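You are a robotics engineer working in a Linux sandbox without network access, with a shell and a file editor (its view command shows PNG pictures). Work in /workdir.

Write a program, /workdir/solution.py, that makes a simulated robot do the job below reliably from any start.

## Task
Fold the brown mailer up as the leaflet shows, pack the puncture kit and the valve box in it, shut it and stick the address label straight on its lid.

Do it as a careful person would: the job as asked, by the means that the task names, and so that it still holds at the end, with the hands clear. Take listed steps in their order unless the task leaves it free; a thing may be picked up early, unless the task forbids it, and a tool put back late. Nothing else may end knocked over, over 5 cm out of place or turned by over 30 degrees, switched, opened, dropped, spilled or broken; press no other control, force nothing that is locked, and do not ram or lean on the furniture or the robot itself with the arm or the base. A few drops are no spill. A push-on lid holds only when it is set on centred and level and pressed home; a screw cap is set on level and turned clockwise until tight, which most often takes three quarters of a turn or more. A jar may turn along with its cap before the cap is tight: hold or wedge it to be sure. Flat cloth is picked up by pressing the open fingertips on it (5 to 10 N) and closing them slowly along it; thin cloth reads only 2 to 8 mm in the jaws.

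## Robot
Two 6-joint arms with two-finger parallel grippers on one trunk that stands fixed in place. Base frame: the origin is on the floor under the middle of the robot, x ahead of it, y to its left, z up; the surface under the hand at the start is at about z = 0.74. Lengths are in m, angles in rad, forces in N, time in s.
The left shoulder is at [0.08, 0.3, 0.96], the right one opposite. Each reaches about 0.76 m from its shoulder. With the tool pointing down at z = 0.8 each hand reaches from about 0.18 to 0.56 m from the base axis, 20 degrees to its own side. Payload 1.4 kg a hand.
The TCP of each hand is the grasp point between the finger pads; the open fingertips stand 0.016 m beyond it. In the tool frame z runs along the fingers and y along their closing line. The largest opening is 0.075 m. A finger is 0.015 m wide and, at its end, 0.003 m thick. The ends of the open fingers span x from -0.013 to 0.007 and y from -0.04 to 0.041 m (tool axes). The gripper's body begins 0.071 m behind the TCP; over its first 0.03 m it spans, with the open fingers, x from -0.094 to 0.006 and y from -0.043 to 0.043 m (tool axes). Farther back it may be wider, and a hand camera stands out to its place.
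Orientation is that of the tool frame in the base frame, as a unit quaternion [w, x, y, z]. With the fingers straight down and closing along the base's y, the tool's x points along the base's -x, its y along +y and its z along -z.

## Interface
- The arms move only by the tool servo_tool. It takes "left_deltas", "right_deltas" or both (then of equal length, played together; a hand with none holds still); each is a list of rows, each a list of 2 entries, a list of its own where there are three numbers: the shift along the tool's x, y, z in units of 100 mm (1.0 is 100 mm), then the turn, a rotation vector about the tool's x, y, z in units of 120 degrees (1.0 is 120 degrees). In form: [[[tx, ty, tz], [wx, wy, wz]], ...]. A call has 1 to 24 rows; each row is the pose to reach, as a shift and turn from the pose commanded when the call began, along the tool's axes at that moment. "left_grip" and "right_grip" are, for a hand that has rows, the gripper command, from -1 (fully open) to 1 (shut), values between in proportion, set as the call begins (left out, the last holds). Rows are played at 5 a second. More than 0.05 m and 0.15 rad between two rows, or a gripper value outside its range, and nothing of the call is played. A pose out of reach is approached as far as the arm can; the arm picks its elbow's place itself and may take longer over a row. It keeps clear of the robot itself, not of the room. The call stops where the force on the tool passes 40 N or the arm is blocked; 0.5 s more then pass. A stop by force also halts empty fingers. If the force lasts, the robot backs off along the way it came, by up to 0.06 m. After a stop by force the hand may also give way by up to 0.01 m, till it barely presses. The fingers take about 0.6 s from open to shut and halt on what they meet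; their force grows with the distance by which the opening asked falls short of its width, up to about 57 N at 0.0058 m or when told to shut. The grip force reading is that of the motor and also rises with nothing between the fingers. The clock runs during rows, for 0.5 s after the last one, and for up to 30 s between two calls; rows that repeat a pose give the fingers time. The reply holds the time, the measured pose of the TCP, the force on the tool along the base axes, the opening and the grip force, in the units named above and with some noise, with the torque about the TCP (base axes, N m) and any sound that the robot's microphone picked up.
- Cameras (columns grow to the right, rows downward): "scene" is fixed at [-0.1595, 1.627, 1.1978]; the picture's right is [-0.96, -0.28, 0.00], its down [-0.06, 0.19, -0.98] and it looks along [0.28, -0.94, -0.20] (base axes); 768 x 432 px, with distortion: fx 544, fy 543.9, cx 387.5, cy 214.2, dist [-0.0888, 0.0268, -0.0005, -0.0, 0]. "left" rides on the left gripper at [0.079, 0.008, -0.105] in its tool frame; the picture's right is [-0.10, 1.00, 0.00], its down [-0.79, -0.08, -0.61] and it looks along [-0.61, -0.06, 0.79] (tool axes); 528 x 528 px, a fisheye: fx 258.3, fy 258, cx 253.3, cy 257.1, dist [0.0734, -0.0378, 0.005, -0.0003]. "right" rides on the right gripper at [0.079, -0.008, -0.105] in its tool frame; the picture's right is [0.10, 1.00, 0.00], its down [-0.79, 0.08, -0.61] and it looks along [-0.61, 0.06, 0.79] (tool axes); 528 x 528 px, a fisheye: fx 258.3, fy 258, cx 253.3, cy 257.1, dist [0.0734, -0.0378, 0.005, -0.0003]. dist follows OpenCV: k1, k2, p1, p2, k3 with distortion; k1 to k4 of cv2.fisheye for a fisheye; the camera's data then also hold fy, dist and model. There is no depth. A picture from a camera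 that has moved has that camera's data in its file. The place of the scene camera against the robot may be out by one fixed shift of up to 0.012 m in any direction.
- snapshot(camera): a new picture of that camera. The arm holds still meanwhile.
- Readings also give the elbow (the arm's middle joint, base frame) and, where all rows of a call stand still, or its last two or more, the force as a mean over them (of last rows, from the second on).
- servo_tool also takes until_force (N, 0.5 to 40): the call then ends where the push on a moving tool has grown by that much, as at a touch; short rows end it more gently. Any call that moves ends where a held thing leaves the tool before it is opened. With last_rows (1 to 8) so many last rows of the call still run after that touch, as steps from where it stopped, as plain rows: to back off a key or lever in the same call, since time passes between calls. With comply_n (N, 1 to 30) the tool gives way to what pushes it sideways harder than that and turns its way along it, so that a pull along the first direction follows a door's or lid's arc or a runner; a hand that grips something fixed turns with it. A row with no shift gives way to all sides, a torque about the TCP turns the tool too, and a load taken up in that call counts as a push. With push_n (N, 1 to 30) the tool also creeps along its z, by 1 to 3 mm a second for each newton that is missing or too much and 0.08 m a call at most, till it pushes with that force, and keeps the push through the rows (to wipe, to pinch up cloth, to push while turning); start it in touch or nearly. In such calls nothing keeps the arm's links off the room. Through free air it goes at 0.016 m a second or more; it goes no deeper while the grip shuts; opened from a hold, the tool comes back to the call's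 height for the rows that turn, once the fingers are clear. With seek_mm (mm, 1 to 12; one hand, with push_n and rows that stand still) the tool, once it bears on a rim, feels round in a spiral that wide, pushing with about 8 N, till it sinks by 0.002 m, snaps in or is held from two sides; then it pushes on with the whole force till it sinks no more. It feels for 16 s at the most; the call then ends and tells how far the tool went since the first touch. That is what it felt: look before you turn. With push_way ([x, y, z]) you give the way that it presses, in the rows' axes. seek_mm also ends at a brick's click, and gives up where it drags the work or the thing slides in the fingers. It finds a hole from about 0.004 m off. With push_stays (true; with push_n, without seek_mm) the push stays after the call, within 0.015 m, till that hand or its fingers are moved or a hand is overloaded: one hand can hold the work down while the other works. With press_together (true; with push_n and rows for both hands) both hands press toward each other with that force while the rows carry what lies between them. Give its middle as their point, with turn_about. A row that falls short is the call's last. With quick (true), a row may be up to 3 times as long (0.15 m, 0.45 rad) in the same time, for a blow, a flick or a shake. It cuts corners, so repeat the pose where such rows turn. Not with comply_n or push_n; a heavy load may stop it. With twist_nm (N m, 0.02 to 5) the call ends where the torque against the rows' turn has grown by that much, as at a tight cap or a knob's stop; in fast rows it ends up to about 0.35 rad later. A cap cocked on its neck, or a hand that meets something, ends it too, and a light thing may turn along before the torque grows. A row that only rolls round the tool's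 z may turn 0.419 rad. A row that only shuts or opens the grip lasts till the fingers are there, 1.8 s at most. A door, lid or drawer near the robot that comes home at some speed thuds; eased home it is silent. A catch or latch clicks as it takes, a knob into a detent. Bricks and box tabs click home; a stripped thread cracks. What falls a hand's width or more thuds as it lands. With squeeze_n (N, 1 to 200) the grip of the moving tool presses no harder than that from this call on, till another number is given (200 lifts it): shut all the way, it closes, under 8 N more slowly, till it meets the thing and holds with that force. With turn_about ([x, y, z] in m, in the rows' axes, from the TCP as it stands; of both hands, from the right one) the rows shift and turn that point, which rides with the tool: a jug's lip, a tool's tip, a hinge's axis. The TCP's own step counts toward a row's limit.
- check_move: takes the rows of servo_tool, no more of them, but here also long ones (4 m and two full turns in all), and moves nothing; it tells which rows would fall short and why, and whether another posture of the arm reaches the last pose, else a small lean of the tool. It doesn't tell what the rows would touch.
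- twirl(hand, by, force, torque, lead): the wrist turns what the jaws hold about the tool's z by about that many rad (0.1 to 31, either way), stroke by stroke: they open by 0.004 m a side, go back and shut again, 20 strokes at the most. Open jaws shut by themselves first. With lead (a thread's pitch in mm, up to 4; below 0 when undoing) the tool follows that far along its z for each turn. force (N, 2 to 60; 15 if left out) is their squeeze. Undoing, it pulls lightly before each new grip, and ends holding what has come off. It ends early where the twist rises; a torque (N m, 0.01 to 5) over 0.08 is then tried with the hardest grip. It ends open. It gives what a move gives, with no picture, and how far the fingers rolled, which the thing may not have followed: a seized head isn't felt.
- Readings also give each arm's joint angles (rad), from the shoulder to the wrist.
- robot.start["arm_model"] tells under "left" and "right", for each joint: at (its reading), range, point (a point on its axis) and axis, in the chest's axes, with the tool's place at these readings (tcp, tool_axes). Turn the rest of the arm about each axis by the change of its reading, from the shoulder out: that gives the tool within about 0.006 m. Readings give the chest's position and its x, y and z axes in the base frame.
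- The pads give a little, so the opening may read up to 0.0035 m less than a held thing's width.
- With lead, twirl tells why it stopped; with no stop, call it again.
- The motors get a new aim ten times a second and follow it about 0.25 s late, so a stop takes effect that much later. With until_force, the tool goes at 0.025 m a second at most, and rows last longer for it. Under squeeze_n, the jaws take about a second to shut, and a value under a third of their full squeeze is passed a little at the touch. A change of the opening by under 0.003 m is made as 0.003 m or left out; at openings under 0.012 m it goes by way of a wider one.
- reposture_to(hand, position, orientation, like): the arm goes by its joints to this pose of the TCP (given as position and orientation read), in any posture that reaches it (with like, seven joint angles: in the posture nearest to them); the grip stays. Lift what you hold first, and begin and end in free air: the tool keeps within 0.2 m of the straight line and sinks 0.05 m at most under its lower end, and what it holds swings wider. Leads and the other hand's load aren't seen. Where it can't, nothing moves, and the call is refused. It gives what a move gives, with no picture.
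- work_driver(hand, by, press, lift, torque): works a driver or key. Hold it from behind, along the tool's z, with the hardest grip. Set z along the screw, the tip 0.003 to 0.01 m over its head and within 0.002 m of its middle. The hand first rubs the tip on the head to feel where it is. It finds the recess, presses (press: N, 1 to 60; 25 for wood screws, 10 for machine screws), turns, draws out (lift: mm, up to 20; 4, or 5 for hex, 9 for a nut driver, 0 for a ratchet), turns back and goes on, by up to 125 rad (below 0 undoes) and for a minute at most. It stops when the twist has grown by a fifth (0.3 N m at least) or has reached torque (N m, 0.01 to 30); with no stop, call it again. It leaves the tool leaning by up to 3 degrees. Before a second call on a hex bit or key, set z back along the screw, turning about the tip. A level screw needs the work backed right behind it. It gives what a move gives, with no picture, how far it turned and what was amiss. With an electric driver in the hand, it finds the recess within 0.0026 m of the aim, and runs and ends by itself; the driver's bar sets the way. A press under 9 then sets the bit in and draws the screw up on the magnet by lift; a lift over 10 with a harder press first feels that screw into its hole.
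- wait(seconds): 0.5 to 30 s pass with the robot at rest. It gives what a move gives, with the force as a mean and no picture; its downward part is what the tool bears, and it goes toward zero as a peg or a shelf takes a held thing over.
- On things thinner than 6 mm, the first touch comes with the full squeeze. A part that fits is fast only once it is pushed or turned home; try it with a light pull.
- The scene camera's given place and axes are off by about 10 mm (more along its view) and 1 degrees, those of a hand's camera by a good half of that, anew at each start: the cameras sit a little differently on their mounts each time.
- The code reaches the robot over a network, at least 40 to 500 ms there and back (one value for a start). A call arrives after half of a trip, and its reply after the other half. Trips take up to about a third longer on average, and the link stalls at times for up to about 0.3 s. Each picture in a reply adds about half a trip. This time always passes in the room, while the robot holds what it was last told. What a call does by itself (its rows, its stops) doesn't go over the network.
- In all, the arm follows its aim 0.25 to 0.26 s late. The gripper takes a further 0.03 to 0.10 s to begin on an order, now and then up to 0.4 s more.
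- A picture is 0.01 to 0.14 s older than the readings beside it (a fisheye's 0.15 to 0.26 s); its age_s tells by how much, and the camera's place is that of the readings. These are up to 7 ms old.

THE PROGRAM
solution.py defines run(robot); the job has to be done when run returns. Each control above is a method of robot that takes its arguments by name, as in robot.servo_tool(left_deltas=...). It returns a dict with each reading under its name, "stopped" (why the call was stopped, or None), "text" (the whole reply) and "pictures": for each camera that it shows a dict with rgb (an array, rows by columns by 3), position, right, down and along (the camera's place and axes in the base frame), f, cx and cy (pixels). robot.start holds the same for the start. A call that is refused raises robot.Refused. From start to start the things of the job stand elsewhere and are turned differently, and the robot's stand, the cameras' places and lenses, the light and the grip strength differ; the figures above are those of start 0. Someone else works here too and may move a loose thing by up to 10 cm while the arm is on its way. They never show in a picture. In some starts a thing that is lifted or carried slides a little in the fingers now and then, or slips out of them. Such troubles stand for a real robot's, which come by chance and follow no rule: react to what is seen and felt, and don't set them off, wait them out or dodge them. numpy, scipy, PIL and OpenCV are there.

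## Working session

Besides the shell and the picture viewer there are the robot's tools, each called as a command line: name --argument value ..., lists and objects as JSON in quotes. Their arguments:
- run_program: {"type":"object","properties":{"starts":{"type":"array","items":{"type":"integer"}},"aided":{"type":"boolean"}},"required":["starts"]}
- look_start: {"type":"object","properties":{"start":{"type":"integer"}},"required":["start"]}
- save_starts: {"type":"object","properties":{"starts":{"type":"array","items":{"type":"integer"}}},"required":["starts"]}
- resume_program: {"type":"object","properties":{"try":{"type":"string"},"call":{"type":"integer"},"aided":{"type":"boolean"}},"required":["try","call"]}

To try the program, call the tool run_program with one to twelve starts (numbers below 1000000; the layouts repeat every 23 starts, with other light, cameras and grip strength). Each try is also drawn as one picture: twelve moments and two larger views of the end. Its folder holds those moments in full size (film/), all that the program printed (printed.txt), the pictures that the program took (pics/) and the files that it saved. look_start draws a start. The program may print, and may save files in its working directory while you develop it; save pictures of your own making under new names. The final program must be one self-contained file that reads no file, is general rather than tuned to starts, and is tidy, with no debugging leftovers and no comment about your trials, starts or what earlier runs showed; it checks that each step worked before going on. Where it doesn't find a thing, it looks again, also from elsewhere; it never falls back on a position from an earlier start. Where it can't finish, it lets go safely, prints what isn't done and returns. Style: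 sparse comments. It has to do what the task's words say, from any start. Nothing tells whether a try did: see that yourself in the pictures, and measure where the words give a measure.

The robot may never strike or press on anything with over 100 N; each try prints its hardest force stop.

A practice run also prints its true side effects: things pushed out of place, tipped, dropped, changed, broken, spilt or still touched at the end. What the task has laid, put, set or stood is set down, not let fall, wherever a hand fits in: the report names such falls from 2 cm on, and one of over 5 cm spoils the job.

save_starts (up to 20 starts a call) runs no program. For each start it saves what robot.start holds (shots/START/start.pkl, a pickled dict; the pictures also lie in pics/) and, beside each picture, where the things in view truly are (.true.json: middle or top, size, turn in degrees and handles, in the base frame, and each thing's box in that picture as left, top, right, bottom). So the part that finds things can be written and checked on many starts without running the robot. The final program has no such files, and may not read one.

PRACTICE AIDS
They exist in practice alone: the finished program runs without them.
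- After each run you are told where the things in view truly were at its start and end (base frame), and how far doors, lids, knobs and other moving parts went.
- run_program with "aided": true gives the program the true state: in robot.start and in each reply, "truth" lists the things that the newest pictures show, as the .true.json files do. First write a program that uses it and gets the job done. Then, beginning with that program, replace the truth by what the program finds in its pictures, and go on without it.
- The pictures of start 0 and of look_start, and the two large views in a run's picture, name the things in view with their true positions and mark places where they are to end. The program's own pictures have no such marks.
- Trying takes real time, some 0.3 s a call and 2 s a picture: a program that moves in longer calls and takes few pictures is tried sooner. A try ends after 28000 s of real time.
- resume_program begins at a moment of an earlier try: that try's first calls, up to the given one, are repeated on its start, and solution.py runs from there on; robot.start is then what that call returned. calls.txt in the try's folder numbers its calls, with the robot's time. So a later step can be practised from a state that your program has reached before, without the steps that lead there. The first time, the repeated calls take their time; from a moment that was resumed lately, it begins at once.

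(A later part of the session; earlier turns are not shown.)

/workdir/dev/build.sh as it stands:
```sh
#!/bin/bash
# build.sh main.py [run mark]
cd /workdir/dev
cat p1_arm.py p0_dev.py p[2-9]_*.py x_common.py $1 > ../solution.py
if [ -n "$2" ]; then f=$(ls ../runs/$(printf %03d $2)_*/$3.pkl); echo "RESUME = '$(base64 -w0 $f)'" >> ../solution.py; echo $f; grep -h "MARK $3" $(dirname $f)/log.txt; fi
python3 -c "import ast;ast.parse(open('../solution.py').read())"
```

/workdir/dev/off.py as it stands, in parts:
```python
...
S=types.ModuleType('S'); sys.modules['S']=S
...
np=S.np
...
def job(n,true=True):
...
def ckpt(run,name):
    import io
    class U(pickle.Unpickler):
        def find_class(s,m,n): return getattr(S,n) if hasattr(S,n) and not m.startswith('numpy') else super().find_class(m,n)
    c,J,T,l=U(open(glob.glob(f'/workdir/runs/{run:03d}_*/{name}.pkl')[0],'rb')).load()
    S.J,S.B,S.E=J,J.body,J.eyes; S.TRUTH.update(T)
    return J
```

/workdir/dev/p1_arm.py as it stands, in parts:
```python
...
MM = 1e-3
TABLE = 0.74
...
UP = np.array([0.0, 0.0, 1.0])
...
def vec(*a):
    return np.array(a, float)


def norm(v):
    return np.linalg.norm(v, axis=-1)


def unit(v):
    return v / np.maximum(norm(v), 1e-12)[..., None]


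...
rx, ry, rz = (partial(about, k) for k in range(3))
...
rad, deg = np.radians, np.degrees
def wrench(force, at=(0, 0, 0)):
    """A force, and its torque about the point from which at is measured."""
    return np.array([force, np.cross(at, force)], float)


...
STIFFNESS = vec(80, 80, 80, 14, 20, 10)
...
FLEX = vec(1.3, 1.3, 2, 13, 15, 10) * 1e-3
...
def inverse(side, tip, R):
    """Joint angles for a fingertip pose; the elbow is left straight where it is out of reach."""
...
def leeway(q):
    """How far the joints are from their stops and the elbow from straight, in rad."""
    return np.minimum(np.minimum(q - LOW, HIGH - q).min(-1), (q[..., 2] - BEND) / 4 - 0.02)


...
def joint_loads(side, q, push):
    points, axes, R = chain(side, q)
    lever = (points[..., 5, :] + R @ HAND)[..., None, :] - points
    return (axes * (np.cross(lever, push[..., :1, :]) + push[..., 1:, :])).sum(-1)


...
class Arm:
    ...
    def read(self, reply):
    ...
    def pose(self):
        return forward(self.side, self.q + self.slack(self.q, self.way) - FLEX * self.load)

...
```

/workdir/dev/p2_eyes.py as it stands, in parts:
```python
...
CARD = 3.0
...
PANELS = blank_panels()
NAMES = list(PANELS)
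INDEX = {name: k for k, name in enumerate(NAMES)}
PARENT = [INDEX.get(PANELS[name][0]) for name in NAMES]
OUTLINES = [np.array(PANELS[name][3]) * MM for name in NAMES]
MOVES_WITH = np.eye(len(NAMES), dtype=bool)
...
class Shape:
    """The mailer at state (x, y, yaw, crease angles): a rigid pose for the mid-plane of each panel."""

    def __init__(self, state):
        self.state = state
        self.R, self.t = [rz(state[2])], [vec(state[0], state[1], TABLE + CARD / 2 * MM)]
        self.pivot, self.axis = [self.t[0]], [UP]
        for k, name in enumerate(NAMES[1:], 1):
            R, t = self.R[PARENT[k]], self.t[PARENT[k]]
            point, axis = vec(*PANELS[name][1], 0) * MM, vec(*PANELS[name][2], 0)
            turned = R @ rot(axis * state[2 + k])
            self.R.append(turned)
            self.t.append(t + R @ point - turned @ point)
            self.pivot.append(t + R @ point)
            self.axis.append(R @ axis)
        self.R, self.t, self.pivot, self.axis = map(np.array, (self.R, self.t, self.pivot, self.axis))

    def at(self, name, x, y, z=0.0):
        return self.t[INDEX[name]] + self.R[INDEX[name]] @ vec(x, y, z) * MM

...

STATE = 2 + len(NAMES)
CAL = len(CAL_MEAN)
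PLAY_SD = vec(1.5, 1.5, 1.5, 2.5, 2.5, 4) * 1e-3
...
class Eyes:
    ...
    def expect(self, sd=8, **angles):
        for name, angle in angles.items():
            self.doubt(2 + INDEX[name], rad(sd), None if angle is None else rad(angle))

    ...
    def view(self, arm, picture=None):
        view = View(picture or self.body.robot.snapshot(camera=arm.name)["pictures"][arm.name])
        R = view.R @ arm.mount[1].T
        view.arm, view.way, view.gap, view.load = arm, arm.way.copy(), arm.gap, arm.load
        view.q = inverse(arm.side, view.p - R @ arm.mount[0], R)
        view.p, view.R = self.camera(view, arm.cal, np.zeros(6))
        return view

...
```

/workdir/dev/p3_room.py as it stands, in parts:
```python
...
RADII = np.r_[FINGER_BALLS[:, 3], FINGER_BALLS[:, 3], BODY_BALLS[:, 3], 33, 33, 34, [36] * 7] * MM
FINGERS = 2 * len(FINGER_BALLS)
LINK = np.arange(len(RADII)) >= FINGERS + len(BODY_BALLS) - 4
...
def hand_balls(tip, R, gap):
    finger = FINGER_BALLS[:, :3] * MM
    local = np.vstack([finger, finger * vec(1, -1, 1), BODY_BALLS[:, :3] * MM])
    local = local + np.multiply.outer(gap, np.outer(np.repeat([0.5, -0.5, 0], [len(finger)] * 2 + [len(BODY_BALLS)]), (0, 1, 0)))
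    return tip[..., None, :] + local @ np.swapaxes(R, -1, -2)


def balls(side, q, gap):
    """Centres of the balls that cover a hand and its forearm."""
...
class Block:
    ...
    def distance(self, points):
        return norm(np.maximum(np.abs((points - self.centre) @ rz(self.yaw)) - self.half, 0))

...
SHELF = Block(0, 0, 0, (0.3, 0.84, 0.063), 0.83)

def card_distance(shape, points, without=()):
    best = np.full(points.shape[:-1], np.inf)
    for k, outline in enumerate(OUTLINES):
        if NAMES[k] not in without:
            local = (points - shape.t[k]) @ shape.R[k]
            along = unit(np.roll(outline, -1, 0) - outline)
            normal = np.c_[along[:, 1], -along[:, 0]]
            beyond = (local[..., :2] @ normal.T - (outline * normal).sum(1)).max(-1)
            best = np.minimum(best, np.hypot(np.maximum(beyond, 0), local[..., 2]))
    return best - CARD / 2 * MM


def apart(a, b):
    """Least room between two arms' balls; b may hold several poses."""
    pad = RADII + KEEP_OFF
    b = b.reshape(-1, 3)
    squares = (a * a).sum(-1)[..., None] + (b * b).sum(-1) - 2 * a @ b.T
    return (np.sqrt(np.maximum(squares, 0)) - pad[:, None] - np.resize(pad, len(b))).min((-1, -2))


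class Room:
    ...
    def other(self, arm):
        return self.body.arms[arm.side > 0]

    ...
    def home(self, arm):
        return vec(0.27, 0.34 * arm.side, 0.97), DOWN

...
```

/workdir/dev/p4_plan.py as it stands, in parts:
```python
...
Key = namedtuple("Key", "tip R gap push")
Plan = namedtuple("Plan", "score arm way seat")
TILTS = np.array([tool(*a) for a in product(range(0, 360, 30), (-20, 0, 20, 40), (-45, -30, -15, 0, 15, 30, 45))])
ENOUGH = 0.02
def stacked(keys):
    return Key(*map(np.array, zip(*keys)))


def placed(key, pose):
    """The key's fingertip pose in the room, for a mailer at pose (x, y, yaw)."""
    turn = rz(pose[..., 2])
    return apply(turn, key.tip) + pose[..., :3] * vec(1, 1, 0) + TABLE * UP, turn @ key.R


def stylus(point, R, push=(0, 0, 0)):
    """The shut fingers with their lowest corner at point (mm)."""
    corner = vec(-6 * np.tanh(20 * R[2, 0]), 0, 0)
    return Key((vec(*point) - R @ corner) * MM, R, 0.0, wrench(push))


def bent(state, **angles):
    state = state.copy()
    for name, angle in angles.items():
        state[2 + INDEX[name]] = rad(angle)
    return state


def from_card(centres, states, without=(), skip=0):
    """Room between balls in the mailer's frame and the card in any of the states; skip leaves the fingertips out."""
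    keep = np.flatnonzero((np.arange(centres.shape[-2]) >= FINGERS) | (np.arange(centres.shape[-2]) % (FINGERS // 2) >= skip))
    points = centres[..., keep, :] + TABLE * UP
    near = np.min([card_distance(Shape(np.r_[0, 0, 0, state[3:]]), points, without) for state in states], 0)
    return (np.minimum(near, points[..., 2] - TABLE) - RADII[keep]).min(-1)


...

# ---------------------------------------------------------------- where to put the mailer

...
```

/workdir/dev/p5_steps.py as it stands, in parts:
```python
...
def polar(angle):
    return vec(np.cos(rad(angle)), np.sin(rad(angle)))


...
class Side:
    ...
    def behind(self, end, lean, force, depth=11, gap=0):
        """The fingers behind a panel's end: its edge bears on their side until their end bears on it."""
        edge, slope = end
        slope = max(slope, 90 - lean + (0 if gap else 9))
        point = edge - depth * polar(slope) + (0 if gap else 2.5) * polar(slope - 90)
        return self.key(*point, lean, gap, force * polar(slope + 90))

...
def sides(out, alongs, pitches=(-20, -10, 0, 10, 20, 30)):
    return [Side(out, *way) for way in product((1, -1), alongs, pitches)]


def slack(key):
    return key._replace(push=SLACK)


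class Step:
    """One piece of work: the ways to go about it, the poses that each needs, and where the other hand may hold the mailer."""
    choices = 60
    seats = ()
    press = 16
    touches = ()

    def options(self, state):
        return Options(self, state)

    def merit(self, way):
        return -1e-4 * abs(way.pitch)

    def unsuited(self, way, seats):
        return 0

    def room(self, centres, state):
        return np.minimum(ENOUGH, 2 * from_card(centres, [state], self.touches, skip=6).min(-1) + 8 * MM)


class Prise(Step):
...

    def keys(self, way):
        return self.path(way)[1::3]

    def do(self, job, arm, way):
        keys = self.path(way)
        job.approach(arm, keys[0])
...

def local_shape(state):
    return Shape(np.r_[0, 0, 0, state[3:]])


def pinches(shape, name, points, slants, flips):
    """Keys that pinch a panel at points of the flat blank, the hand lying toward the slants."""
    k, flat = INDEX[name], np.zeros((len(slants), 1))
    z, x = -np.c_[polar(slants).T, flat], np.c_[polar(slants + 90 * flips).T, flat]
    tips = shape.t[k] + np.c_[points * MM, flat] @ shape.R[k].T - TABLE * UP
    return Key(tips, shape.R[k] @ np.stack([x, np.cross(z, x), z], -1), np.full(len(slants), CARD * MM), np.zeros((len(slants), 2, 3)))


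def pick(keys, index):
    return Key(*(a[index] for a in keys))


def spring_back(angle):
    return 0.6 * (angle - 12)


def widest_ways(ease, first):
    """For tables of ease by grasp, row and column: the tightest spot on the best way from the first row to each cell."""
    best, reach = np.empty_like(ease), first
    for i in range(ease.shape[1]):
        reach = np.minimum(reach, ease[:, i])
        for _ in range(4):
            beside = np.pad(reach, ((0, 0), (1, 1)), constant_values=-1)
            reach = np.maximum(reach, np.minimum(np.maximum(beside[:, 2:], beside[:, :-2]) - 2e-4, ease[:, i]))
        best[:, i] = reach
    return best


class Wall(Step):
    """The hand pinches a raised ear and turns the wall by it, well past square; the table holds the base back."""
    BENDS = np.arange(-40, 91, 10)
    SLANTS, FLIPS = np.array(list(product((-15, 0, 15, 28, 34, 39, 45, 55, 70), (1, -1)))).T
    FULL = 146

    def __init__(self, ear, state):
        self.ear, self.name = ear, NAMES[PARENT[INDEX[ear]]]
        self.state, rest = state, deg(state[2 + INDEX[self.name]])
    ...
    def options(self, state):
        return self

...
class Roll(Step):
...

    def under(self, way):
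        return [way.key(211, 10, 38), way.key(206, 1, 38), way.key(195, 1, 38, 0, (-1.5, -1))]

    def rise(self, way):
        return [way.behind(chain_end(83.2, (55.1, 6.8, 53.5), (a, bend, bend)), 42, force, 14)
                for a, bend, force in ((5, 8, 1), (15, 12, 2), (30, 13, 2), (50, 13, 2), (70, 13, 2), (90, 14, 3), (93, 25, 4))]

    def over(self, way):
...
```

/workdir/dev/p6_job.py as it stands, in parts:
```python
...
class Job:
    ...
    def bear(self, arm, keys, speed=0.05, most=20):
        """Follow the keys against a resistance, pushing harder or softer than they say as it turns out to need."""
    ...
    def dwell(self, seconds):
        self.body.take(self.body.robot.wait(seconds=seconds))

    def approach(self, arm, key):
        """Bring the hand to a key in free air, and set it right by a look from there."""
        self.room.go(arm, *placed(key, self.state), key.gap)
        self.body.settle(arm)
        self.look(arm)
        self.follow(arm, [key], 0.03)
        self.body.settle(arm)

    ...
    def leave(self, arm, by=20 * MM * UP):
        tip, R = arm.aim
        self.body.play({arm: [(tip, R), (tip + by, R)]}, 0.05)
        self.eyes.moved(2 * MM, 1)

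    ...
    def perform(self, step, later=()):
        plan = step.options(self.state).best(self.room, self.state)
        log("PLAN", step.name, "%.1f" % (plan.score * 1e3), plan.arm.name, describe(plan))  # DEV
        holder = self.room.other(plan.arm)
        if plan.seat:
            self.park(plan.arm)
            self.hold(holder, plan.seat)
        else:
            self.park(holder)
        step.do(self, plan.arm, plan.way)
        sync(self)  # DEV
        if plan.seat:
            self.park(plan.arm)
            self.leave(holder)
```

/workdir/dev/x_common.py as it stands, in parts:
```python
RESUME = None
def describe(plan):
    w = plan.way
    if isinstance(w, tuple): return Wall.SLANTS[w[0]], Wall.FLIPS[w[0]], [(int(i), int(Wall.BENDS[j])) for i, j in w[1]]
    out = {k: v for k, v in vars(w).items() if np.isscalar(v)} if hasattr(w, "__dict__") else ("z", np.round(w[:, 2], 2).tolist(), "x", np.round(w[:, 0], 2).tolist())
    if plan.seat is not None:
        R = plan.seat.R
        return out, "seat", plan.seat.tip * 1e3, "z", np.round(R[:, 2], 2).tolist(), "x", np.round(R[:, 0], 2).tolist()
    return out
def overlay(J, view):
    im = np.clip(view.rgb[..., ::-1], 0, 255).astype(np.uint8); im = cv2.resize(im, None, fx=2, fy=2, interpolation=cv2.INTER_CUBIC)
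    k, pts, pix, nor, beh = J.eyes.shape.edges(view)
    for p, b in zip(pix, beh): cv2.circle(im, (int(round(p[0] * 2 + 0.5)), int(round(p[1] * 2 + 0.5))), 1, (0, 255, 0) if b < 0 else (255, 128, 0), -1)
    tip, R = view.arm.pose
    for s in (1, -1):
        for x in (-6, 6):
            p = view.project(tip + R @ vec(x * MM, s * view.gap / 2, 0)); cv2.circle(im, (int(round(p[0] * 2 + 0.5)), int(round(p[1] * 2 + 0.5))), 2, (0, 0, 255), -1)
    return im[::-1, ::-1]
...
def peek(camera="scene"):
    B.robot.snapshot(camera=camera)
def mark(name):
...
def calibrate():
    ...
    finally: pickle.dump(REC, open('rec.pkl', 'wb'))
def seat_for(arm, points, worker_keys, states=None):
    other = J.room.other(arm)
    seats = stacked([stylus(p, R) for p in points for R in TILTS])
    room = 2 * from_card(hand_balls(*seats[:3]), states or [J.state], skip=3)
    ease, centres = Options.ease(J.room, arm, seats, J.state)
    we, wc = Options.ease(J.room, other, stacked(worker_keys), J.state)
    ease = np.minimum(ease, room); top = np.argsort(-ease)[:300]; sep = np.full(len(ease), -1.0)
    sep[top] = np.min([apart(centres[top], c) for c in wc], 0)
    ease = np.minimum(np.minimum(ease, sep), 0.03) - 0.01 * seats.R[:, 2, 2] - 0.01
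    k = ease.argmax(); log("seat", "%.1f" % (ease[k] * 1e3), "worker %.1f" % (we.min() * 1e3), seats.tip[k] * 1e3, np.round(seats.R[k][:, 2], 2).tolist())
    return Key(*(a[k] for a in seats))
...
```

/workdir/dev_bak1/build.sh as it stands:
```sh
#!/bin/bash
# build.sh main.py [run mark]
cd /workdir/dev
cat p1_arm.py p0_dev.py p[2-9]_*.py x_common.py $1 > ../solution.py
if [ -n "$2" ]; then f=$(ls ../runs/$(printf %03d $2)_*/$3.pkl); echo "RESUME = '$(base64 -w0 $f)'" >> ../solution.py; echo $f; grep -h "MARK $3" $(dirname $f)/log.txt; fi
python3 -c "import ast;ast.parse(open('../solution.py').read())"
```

```bash
cd /workdir/dev; cp p5_steps.py old_wall_pinch.py; python3 - <<'E'
s=open('p4_plan.py').read()
a=s.index('def from_card'); b=s.index('# ---------------------------------------------------------------- where to put')
new='''def local_shape(state):
    return Shape(np.r_[0, 0, 0, state[3:]])


def from_card(centres, states, without=(), skip=0):
    """Room between balls in the mailer's frame and the card in any of the states; skip leaves the fingertips out."""
    keep = np.flatnonzero((np.arange(centres.shape[-2]) >= FINGERS) | (np.arange(centres.shape[-2]) % (FINGERS // 2) >= skip))
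    points = centres[..., keep, :] + TABLE * UP
    near = np.min([card_distance(local_shape(state), points, without) for state in states], 0)
    return (np.minimum(near, points[..., 2] - TABLE) - RADII[keep]).min(-1)


def ease_at(room, arm, keys, pose):
    """The room that an arm has at the keys, and the balls that it fills; those of its links as they are commanded."""
    q = inverse(arm.side, *placed(keys, pose))
    told = q + joint_loads(arm.side, q, keys.push @ rz(-pose[..., 2])) * (1 / STIFFNESS + FLEX)
    centres, as_told = balls(arm.side, q, keys.gap), balls(arm.side, told, keys.gap)
    ease = np.minimum.reduce([0.1 * leeway(q), 0.1 * leeway(told) + 0.01, room.free(centres),
                              (SHELF.distance(as_told) - 0.012 - RADII).min(-1)])
    return ease, np.where(LINK[:, None], as_told, centres)


def links_from_card(centres, state, pose):
    return (card_distance(Shape(np.r_[pose[:3], state[3:]]), centres[..., LINK, :]) - RADII[LINK]).min(-1)


class Step:
    """One piece of work: the ways to go about it, the keys of each, and where the other hand may hold the mailer."""
    seats, press = None, 0

    def offer(self, ways, keys, states, merit, choices=60):
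        """Keep the ways for which the mailer itself leaves most room; each key goes with a state of the mailer."""
        best = np.argsort(-merit)[:choices]
        best = best[merit[best] > 0]
        self.ways, self.keys, self.states, self.merit = [ways[k] for k in best], pick(keys, best), states, merit[best]

    def held_at(self, points, press):
        seats = stacked([stylus((*point, CARD), R, -press * UP) for point in points for R in TILTS])
        room = from_card(hand_balls(*seats[:3]), self.states, skip=3)
        self.seats, self.seat_room = pick(seats, room > 3 * MM), 2 * room[room > 3 * MM]

    def survey(self, room, poses):
        """The working hand's room at each of many poses of the mailer."""
        best, keys = np.zeros(len(poses)), pick(self.keys, slice(24))
        for arm in room.body.arms:
            ease = 0.1 * leeway(inverse(arm.side, *placed(keys, poses[:, None, None]))).min(-1)
            for k in range(len(keys.tip)):
                hope = np.minimum(ease[:, k], min(2 * self.merit[k], 1.5 * ENOUGH))
                i = np.flatnonzero(hope > best + MM)
                free = ease_at(room, arm, pick(keys, k), poses[i, None])[0].min(-1, initial=1)
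                best[i] = np.maximum(best[i], np.minimum(hope[i], free))
        return best

    def seats_for(self, room, arm, pose):
        ease, centres = ease_at(room, arm, self.seats, pose)
        ease = np.minimum(ease, self.seat_room)
        some = np.argsort(-ease)[:250]
        links = [links_from_card(centres[some], state, pose) for state in self.states[::2]]
        return some, np.min([ease[some]] + links, 0), centres[some]

    def best(self, room, pose):
        found = []
        for arm in room.body.arms:
            ease, centres = ease_at(room, arm, self.keys, pose)
            ease = np.min([ease.min(1)] + [links_from_card(centres[:, k], state, pose) for k, state in enumerate(self.states)], 0)
            found += [(min(e, ENOUGH, m) + 0.1 * (min(e, 0.05) + m), arm, k, centres[k])
                      for k, (e, m) in enumerate(zip(ease, self.merit))]
        best, seats = Plan(-1, None, None, None), {}
        for score, arm, k, worker in sorted(found, key=lambda f: -f[0])[:8]:
            seat = None
            if self.seats and score > best.score:
                if arm not in seats:
                    seats[arm] = self.seats_for(room, room.other(arm), pose)
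                some, ease, centres = seats[arm]
                ease = np.min([ease] + [apart(centres, pose) for pose in worker], 0)
                seat = pick(self.seats, some[ease.argmax()])
                score = min(score, min(ease.max(), ENOUGH) + 0.2 * ease.max())
            if score > best.score:
                best = Plan(score, arm, k, seat)
        return best


'''
s=s[:a]+new+s[b:]
s=s.replace("def placed(key","def pick(keys, index):\n    return Key(*(a[index] for a in keys))\n\n\ndef placed(key")
s=s.replace("Options.ease(","ease_at(")
open('p4_plan.py','w').write(s)

s=open('p5_steps.py').read()
a=s.index('class Step:')
s=s[:a]+'''def with_parts(name):
    return [part for part in NAMES if MOVES_WITH[INDEX[part], INDEX[name]]]


class Prise(Step):
    """One fingertip stands on the card while the other, squeezing a flat panel's edge, swings it up till the crease sets."""

    def __init__(self, state, name, out, hinge, length, alongs, angle):
        self.name, self.hinge, self.length, self.angle = name, hinge, length, angle
        self.rest = max(0, deg(state[2 + INDEX[name]]))
        ways = sides(out, alongs, (-10, 0, 10, 20))
        keys = stacked([stacked(self.path(way)[1::3]) for way in ways])
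        room = 8 * MM + 2 * from_card(hand_balls(*keys[:3]), [state], with_parts(name), skip=6).min(-1)
        self.offer(ways, keys, [state] * 4, np.minimum(room, ENOUGH) - 1e-4 * np.abs([way.pitch for way in ways]))

    def path(self, way):
        foot = vec(self.hinge + self.length * np.cos(rad(self.rest)) - 70, CARD)
        key = partial(way.key, lean=2.4, gap=75, finger=-1)
        drop = self.length * np.sin(rad(self.rest))
        keys = [key(foot[0], 13 + drop), key(*foot), key(*foot)._replace(push=wrench(-10 * UP)), key(*foot, push=(0, -28))]
        keys[-1].push[1] *= 0.75
        for angle in np.linspace(self.rest, self.angle, 7):
            span = vec(self.hinge, 0) + self.length * polar(angle) - foot
            lean = np.arcsin(drop / norm(span)) - np.arctan2(span[1], span[0])
            keys.append(way.key(*foot, deg(lean), np.sqrt(span @ span - drop ** 2), (-6, -28), -1))
        return keys

    def do(self, job, arm, k):
        keys = self.path(self.ways[k])
        job.approach(arm, keys[0])
        job.follow(arm, keys[1:4], 0.02)
        job.follow(arm, keys[3:4], 0.02, 1, squeeze_n=16, rest=6)
        for part in (keys[4:7], keys[7:9], keys[9:]): job.follow(arm, part, 0.01, 1)
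        peek()
        job.follow(arm, [keys[-1]._replace(push=keys[-1].push / 3)], 0.02, -1, squeeze_n=200)
        job.leave(arm)


class Fold(Step):
    """A fingertip pushes a panel round its crease from behind; marks are (angle, x, y, force) on the flat blank."""

    def __init__(self, state, name, routes, seats, press, dwell=6):
        self.name, self.dwell = name, dwell
        rest = deg(state[2 + INDEX[name]])
        angles = np.linspace(rest, routes[0][-1][0], 8)
        states = [bent(state, **{name: angle}) for angle in angles]
        found = [self.follow(states, np.array([np.interp(angles, *np.transpose(route)[[0, k]]) for k in (1, 2, 3)]).T) for route in routes]
        keys, merit = Key(*map(np.concatenate, zip(*[f[0] for f in found]))), np.concatenate([f[1] for f in found])
        self.offer(range(len(merit)), keys, states[:1] + states, merit, 120)
        self.held_at(seats, press)

    def follow(self, states, marks):
        """For each tilt of the hand: keys that just touch the card, and how well they do."""
        parts, keys, merit = with_parts(self.name), [], []
        R, none = TILTS, np.zeros(len(TILTS))
        for state, (x, y, force) in zip(states, marks):
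            shape = local_shape(state)
            panel = min(parts, key=lambda part: beyond_outline(INDEX[part], vec(x, y) * MM))
            normal = shape.R[INDEX[panel]][:, 2]
            tip = np.tile(shape.at(panel, x, y), (len(R), 1))
            depth = np.max([sunk(shape, INDEX[part], hand_balls(tip, R, none)[:, :FINGERS]) for part in parts], 0).max(1)
            tip = tip - depth[:, None] * normal - TABLE * UP
            raised = np.maximum(1.5 * MM + 6 * MM * np.abs(R[:, 2, 0]) - tip[:, 2], 0) / -R[:, 2, 2]
            tip = tip - raised[:, None] * R[..., 2]
            slant = np.minimum(R[..., 2] @ normal, 0)
            push = force * unit(normal - slant[:, None] * R[..., 2])
            keys.append(Key(tip, R, none, np.stack([push, 0 * push], 1)))
            centres = hand_balls(tip, R, none)
            body = card_distance(shape, centres[:, FINGERS:] + TABLE * UP) - RADII[FINGERS:centres.shape[1]]
            merit += [8 * MM + 2 * from_card(centres, [state], parts, skip=3), 4 * MM + 2 * body.min(1), 0.05 * (slant + 0.98) + 0.012,
                      0.045 - (depth - raised * slant * -1)]
            if len(keys) == 1:
                away = -0.02 * R[..., 2] - 8 * MM * normal
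                keys.insert(0, Key(tip + away + np.maximum(-away[:, 2:] + 4 * MM, 0) * UP * (tip[:, 2:] < 0.02), R, none, 0 * keys[0].push))
        keys = Key(*(np.swapaxes(a, 0, 1) for a in stacked(keys)))
        return keys, np.minimum(np.min(merit, 0), ENOUGH) + 0.1 * np.min(merit, 0)

    def do(self, job, arm, k):
        keys = [pick(self.keys, (k, i)) for i in range(len(self.states))]
        job.approach(arm, keys[0])
        job.follow(arm, [slack(keys[1])], 0.02)
        peek(); job.eyes.view(arm)
        job.bear(arm, keys[2:])
        peek()
        job.dwell(self.dwell)
        rest = spring_back(deg(self.states[-1][2 + INDEX[self.name]]))
        back = [slack(key) for key, state in zip(keys[1:], self.states[1:]) if deg(state[2 + INDEX[self.name]]) > rest - 20]
        job.follow(arm, back[::-1], 0.08)
        job.leave(arm, -0.04 * arm.aim[1][:, 2])


def spring_back(angle):
    return 0.6 * (angle - 12)


def sunk(shape, k, centres):
    """How far finger balls must draw back to lie behind panel k."""
    local = (centres - shape.t[k]) @ shape.R[k]
    spare = RADII[:FINGERS] ** 2 - np.maximum(beyond_outline(k, local[..., :2]), 0) ** 2
    return np.where(spare > 0, local[..., 2] + CARD / 2 * MM + np.sqrt(np.abs(spare)), -1)


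class Roll(Step):
    """The side is swung up by its end; the jaws then open astride it, turn the inner wall down and pinch it home."""

    def __init__(self, state, end):
        self.name, sign = "inner" + end, 1 if end == "_r" else -1
        ways = sides(90 - 90 * sign, (-10, 0, 10))
        keys = stacked([stacked(self.under(way)[1:2] + self.rise(way)[2::2] + self.over(way)[4::2]) for way in ways])
        touched = [name + end for name in ("outer", "top", "inner", "front_ear", "back_ear")]
        room = 8 * MM + 2 * from_card(hand_balls(*keys[:3]), [state], touched, skip=6).min(-1)
        states = [bent(state, **{"outer" + end: a, "top" + end: b, "inner" + end: b}) for a, b in (
            (0, 8), (30, 13), (70, 13), (92, 25), (92, 32), (92, 52), (92, 72), (90, 90))]
        self.offer(ways, keys, states, np.minimum(room, ENOUGH) - 1e-4 * np.abs([way.pitch for way in ways]))
        self.held_at(product((-20 * sign, -40 * sign, -55 * sign), (-30, 0, 30)), 16)

'''+s[s.index("    def under(self, way):\n        return [way.key(211"):]
s=s.replace("""    def keys(self, way):
        return self.under(way)[1:2] + self.rise(way)[2::2] + self.over(way)[4::2]

    def do(self, job, arm, way):
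""","""    def do(self, job, arm, k):
        way = self.ways[k]
""")
open('p5_steps.py','w').write(s)

s=open('p3_room.py').read()
a=s.index('def card_distance'); b=s.index('def apart')
s=s[:a]+'''def beyond_outline(k, points):
    along = unit(np.roll(OUTLINES[k], -1, 0) - OUTLINES[k])
    normal = np.c_[along[:, 1], -along[:, 0]]
    return (points @ normal.T - (OUTLINES[k] * normal).sum(1)).max(-1)


def card_distance(shape, points, without=()):
    best = np.full(points.shape[:-1], np.inf)
    for k, name in enumerate(NAMES):
        if name not in without:
            local = (points - shape.t[k]) @ shape.R[k]
            best = np.minimum(best, np.hypot(np.maximum(beyond_outline(k, local[..., :2]), 0), local[..., 2]))
    return best - CARD / 2 * MM


'''+s[b:]
open('p3_room.py','w').write(s)
s=open('p6_job.py').read()
s=s.replace("step.options(self.state).best(","step.best(").replace("describe(plan))","describe(step, plan))")
open('p6_job.py','w').write(s)
s=open('x_common.py').read()
a=s.index('def describe'); b=s.index('def overlay')
s=s[:a]+'''def tilt(R): return "b", np.round(-R[:, 2], 2).tolist(), "cam", np.round(R[:, 0], 2).tolist()
def describe(step, plan):
    w = step.ways[plan.way]
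    out = {k: v for k, v in vars(w).items() if np.isscalar(v)} if hasattr(w, "__dict__") else (int(w) // len(TILTS), *tilt(step.keys.R[plan.way, 1]), "merit %.1f" % (1e3 * step.merit[plan.way]))
    return (out, "seat", plan.seat.tip * 1e3, *tilt(plan.seat.R)) if plan.seat is not None else out
'''+s[b:]
a=s.index('def seat_for'); s=s[:a]
open('x_common.py','w').write(s)
E
cat > e15.py <<'E'
BASE = list(product((-45, -20, 0, 20, 45), (-20, 5, 30)))
def back1(): return Fold(J.state, "back", [[(0, s * 98, 175, 4), (30, s * 92, 172, 4), (60, s * 85, 168, 3), (105, s * 70, 160, 3)] for s in ((-1,))], BASE, 24, 3)
def main():
    if not RESUME: calibrate(); mark("cal")
    todo = [0, 0, ("wing", lambda: Prise(J.state, "wing_l", 180, 72, 46, (-182,), 36)), ("back1", back1)]
    J.n = getattr(J, "n", 0)
    for name, make in todo[J.n:UPTO]:
        J.perform(make()); J.n += 1; mark(name)
UPTO = 4
E
sed -i 's/for s in ((-1,))/for s in (-1,)/' e15.py
./build.sh e15.py 31 front
cat > /tmp/t.py <<'E'
exec(open('/workdir/dev/off.py').read())
J=ckpt(31,'front'); st=J.state
s=S.Prise(st, "wing_l", 180, 72, 46, (-182,), 36); p=s.best(J.room,st); print(p.score,p.arm.name,S.describe(s,p))
J.eyes.expect(wing_l=13); t=time.time(); s=S.back1(); print(time.time()-t,len(s.ways),s.merit[::10]*1e3)
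t=time.time();p=s.best(J.room,st); print(time.time()-t,p.score,p.arm.name,S.describe(s,p))
print(s.keys.tip[p.way]*1e3)
for k in range(0,12): print(S.tilt(s.keys.R[k,0]),round(s.merit[k]*1e3,1),s.keys.tip[k,1]*1e3)
E
python3 /tmp/t.py
```

```text
../runs/031_start13/front.pkl
MARK front 57
0.024300159561835427 left {'flip': 1, 'along': -182, 'pitch': 0}
2.977651357650757 37 [20.2 14.   8.1  4.1]
0.07909703254699707 0.018216745438049523 left ((0, 'b', [-0.71, 0.0, 0.71], 'cam', [-0.0, -1.0, 0.0], 'merit 14.0'), 'seat', array([45., 30.,  3.]), 'b', [-0.0, -0.5, 0.87], 'cam', [1.0, -0.0, 0.0])
[[-143.9  175.     7.8]
 [-127.9  175.     1.5]
 [-101.2  175.9    7.1]
 [ -98.7  170.7   33.4]
 [ -95.   156.7   59.7]
 [ -89.7  131.1   84.3]
 [ -82.5   98.    99.2]
 [ -76.2   66.3  102.7]
 [ -70.    40.6   97.9]]
('b', [-0.63, 0.4, 0.66], 'cam', [0.69, 0.68, 0.24]) 20.2 [-125.3  188.9    3. ]
('b', [-0.75, -0.04, 0.66], 'cam', [0.26, -0.93, 0.24]) 19.5 [-127.4  173.8    3. ]
('b', [-0.75, 0.04, 0.66], 'cam', [0.26, 0.93, 0.24]) 17.4 [-127.3  176.2    3. ]
('b', [-0.83, 0.15, 0.54], 'cam', [-0.44, -0.78, -0.45]) 16.9 [-147.1  182.6    4.2]
('b', [-0.75, 0.04, 0.66], 'cam', [-0.26, -0.93, -0.24]) 16.5 [-136.1  176.5    3. ]
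('b', [-0.79, 0.29, 0.54], 'cam', [0.01, 0.89, -0.45]) 15.9 [-131.5  185.4    4.2]
('b', [-0.66, 0.34, 0.66], 'cam', [0.24, 0.94, -0.24]) 15.6 [-129.3  187.9    3. ]
('b', [-0.79, -0.29, 0.54], 'cam', [0.01, -0.89, -0.45]) 15.3 [-129.1  165.3    4.2]
('b', [-0.54, 0.64, 0.54], 'cam', [0.45, 0.77, -0.45]) 14.2 [-136.2  211.8    4.2]
('b', [-0.66, 0.34, 0.66], 'cam', [-0.24, -0.94, 0.24]) 14.2 [-128.8  187.8    3. ]
('b', [-0.71, 0.0, 0.71], 'cam', [-0.0, -1.0, 0.0]) 14.0 [-127.9  175.     1.5]
('b', [-0.61, 0.35, 0.71], 'cam', [0.5, 0.87, 0.0]) 12.8 [-125.8  187.4    1.5]
```

```bash
cd /workdir/dev; python3 - <<'E'
s=open('p5_steps.py').read()
a=s.index('class Fold('); b=s.index('class Roll(')
s=s[:a]+'''def finger_skin():
    """Points on a finger, from the end of its gripping face; y runs toward its back."""
    up = np.arange(0, 57, 2.0)
    back, thick = np.interp(up, (0, 22, 36, 56), (5, 16, 27, 56)), np.interp(up, (0, 16, 32, 56), (3, 5.5, 10, 20))
    return np.vstack([np.c_[x, y, -up] for x, share in ((6 + 0 * up, 1), (3 - back / 2, 1), (-back, 0.6)) for y in (0 * up, share * thick)]) * MM


SKIN = finger_skin()


def spring_back(angle):
    return 0.6 * (angle - 12)


class Fold(Step):
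    """A fingertip pushes a panel round its crease from behind. A route lists (angle, x, y, force), with places on the flat blank."""

    def __init__(self, state, name, touched, routes, seats, press, gap=0.0, dwell=6):
        self.name, self.touched, self.gap, self.dwell = name, touched, gap, dwell
        self.angles = np.linspace(deg(state[2 + INDEX[name]]), routes[0][-1][0], 8)
        states = [self.bent(state, angle) for angle in self.angles]
        tilts = TILTS[np.abs(TILTS[:, 2, 1]) > 0.3] if gap else TILTS
        found = [self.follow(tilts, states, np.transpose([np.interp(self.angles, *np.transpose(route)[[0, k]]) for k in (1, 2, 3)]))
                 for route in routes]
        merit = np.concatenate([f[1] for f in found])
        self.offer(range(len(merit)), Key(*map(np.concatenate, zip(*[f[0] for f in found]))), states[:1] + states, merit, 120)
        self.held_at(seats, press)

    def bent(self, state, angle):
        return bent(state, **{self.name: angle})

    def touch(self, shape, R, point, normal):
        """Where the end of the pushing finger is when it bears on the card at or beside the point."""
        lower = -np.sign(R[:, 2, 1])[:, None] * R[..., 1]
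        skin = SKIN[:, :1] * R[:, None, :, 0] + SKIN[:, 1:2] * lower[:, None] + SKIN[:, 2:] * R[:, None, :, 2]
        if not self.gap:
            skin = np.concatenate([skin, skin - 2 * SKIN[:, 1:2] * lower[:, None]], 1)
        end, some = np.tile(point, (len(R), 1)), np.arange(len(R))
        for share in (0.8, 0.8, 0.8, 1):
            sunk = np.full(len(some), -6 * MM)
            for k in map(INDEX.get, self.touched):
                local = (end[some, None] + skin[some] - shape.t[k]) @ shape.R[k]
                sunk = np.maximum(sunk, np.where(beyond_outline(k, local[..., :2]) < 0, local[..., 2] + CARD / 2 * MM, -1).max(1))
            end[some] -= sunk[:, None] * normal
            lack = np.maximum(TABLE - end[some, 2] - skin[some, :, 2].min(1), 0)
            end[some] += (share * lack / R[some, 2, 2])[:, None] * R[some, :, 2]
            some = some[lack > 0]
        return end, lower

    def follow(self, R, states, marks):
        """For each tilt of the hand: keys that just touch the card, and how well they do."""
        keys, merit, gap = [], [], np.full(len(R), self.gap)
        for state, (x, y, force) in zip(states, marks):
            shape = local_shape(state)
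            k = min(map(INDEX.get, self.touched), key=lambda k: beyond_outline(k, vec(x, y) * MM))
            point, normal = shape.at(NAMES[k], x, y), shape.R[k][:, 2]
            end, lower = self.touch(shape, R, point, normal)
            tip = end - self.gap / 2 * lower - TABLE * UP
            slant = np.minimum(R[..., 2] @ normal, 0)
            push = force * (1 + slant ** 2)[:, None] * unit(normal - slant[:, None] * R[..., 2])
            keys.append(Key(tip, R, gap, np.stack([push, np.cross(self.gap / 2 * lower, push)], 1)))
            centres = hand_balls(tip, R, gap)
            body = card_distance(shape, centres[:, FINGERS:] + TABLE * UP) - RADII[FINGERS:centres.shape[1]]
            overlap = -beyond_outline(k, ((end - shape.t[k]) @ shape.R[k])[:, :2])
            merit += [8 * MM + 2 * from_card(centres, [state], self.touched, skip=3), 4 * MM + 2 * body.min(1),
                      0.1 * (slant + 0.95), 8 * MM + 3 * overlap, 0.05 + (end - point) @ normal]
            if len(keys) == 1:
                away = tip - 0.012 * (R[..., 2] + normal)
                away[:, 2] = np.maximum(away[:, 2], np.minimum(tip[:, 2] + 8 * MM, 0.025))
                keys.insert(0, Key(away, R, gap, 0 * keys[0].push))
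        merit = np.min(merit, 0)
        return Key(*(np.swapaxes(a, 0, 1) for a in stacked(keys))), np.minimum(merit, ENOUGH) + 0.1 * merit

    def do(self, job, arm, k):
        outside, *keys = [pick(self.keys, (k, i)) for i in range(len(self.states))]
        job.approach(arm, outside)
        if keys[0].tip[2] < 0.02:
            job.follow(arm, [outside._replace(tip=np.r_[outside.tip[:2], keys[0].tip[2]], push=wrench(-UP))], 0.02)
        job.follow(arm, [keys[0]._replace(push=keys[0].push / 2 - wrench(2 * UP * (keys[0].tip[2] < 0.02)))], 0.02)
        peek(); job.eyes.view(arm)
        job.bear(arm, keys[1:])
        peek()
        job.dwell(self.dwell)
        job.follow(arm, [slack(key) for key, angle in zip(keys, self.angles) if angle > spring_back(self.angles[-1]) - 20][::-1], 0.08)
        job.leave(arm, -0.04 * arm.aim[1][:, 2])


class Tilt(Fold):
    """With the back wall held down, the base is swung up: that opens the way to get behind the wall."""

    def bent(self, state, angle):
        return np.r_[bent(state, back=angle), rad(angle)]


'''+s[b:]
open('p5_steps.py','w').write(s)
s=open('p2_eyes.py').read()
s=s.replace("""        self.pivot, self.axis = [self.t[0]], [UP]
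""","""        self.pivot, self.axis = [self.t[0]], [UP]
        if len(state) > STATE:
            hinge, flat = vec(*PANELS["back"][1], 0) * MM, self.R[0]
            self.R[0] = flat @ rx(-state[STATE])
            self.t[0] = self.t[0] + (flat - self.R[0]) @ hinge
""").replace('''crease angles): a rigid pose for the mid-plane of each panel."""''','''crease angles[, tilt about the back crease]): a pose for the mid-plane of each panel."""''')
s=s.replace("STATE = 2 + len(NAMES)\n","").replace("PARENT = [","STATE = 2 + len(NAMES)\nPARENT = [",1)
open('p2_eyes.py','w').write(s)
E
cat > e15.py <<'E'
BASE = list(product((-45, -20, 0, 20, 45), (10, 35)))
FRONT = ["front", "front_ear_l", "front_ear_r"]
def tilt_(): return Tilt(J.state, "back", FRONT, [[(0, x, -108, 1.5), (30, x, -106, 1.5), (82, x, -100, 1.5)] for x in (-35, 35)], list(product((-50, -25, 0, 25, 50), (88, 98))), 24, 0.03, 4)
def front(): return Fold(J.state, "front", FRONT, [[(0, x, -108, 4), (60, x, -106, 4.5), (135, x, -103, 5), (146, x, -103, 9)] for x in (-35, 35)], BASE, 26, 0.03)
def back(): return Fold(J.state, "back", ["back", "lid", "wing_l", "wing_r"], [[(30, s * 90, 168, 2), (60, s * 80, 160, 2.5), (95, s * 55, 135, 3), (125, s * 20, 105, 5), (146, s * 20, 105, 8)] for s in (-1, 1)], list(product((-125, 125), (-40, -15))), 26)
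def main():
    if not RESUME: calibrate(); mark("cal")
    todo = [0, ("tilt", tilt_), ("front", front), ("back", back)]
    J.n = getattr(J, "n", 0)
    for name, make in todo[J.n:UPTO]:
        J.perform(make()); J.n += 1; mark(name)
UPTO = 2
E
./build.sh e15.py 31 prised
cat > /tmp/t.py <<'E'
exec(open('/workdir/dev/off.py').read())
J=ckpt(31,'prised'); st=J.state
for f,after in ((S.tilt_,dict(back=40)),(S.front,dict(front=83)),(S.back,{})):
    t=time.time(); s=f(); print(time.time()-t,len(s.ways),s.merit[::10]*1e3)
    t=time.time();p=s.best(J.room,J.state); print(time.time()-t,p.score,p.arm.name,S.describe(s,p))
    print(*(s.keys.tip[p.way]*1e3)); J.eyes.expect(**after)
E
python3 /tmp/t.py
```

```text
../runs/031_start13/prised.pkl
MARK prised 31
2.1714534759521484 104 [22.9 22.4 21.6 20.  16.6 13.6 10.1  9.1  6.3  6.   1.5]
0.14124059677124023 0.02476375826844934 right ((0, 'b', [0.34, -0.47, 0.81], 'cam', [-0.94, -0.17, 0.3], 'merit 22.1'), 'seat', array([-44.4,  98.5,   5. ]), 'b', [-0.34, 0.24, 0.91], 'cam', [-0.94, -0.09, -0.33])
[ -28.4 -107.    18.1] [-32.5 -99.7  10.1] [-35.  -92.1  40.8] [-35.  -80.1  75.9] [-35.  -61.3 106.5] [-35.  -36.1 132.2] [-35.   -7.5 151.1] [-35.   23.  163.4] [-35.   55.1 169.3]
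2.0652356147766113 106 [23.  22.4 21.4 19.3 15.  14.3 10.6  7.1  5.9  5.1  0.8]
0.1487431526184082 0.02476714541040349 right ((0, 'b', [0.34, -0.47, 0.81], 'cam', [-0.94, -0.17, 0.3], 'merit 22.0'), 'seat', array([-41. ,  32.7,   6.9]), 'b', [-0.56, 0.32, 0.77], 'cam', [-0.66, 0.38, -0.64])
[ -28.1 -107.2   18.1] [-32.2 -99.9  10.1] [-35.  -92.1  24. ] [-35.  -81.4  39.8] [-35.  -67.2  49.1] [-35.  -53.1  52.2] [-35.  -38.9  50.6] [-35.  -26.2  44.5] [-35.  -15.9  34.9]
1.614058017730713 52 [11.  11.  11.   6.8  1.1  0.1]
0.08019804954528809 0.015728041171825368 left ((0, 'b', [-0.63, 0.4, 0.66], 'cam', [-0.69, -0.68, -0.24], 'merit 11.0'), 'seat', array([129.1, -10.8,   4.5]), 'b', [0.4, -0.63, 0.66], 'cam', [-0.68, -0.69, -0.24])
[-94.2 174.9  41.7] [-86.7 162.3  42.9] [-81.6 138.9  69.2] [-72.7 103.9  83.1] [-61.8  75.3  81. ] [-48.5  56.1  69.6] [-30.8  44.5  51.9] [-20.   37.2  38. ] [-20.   28.6  30.6]
```

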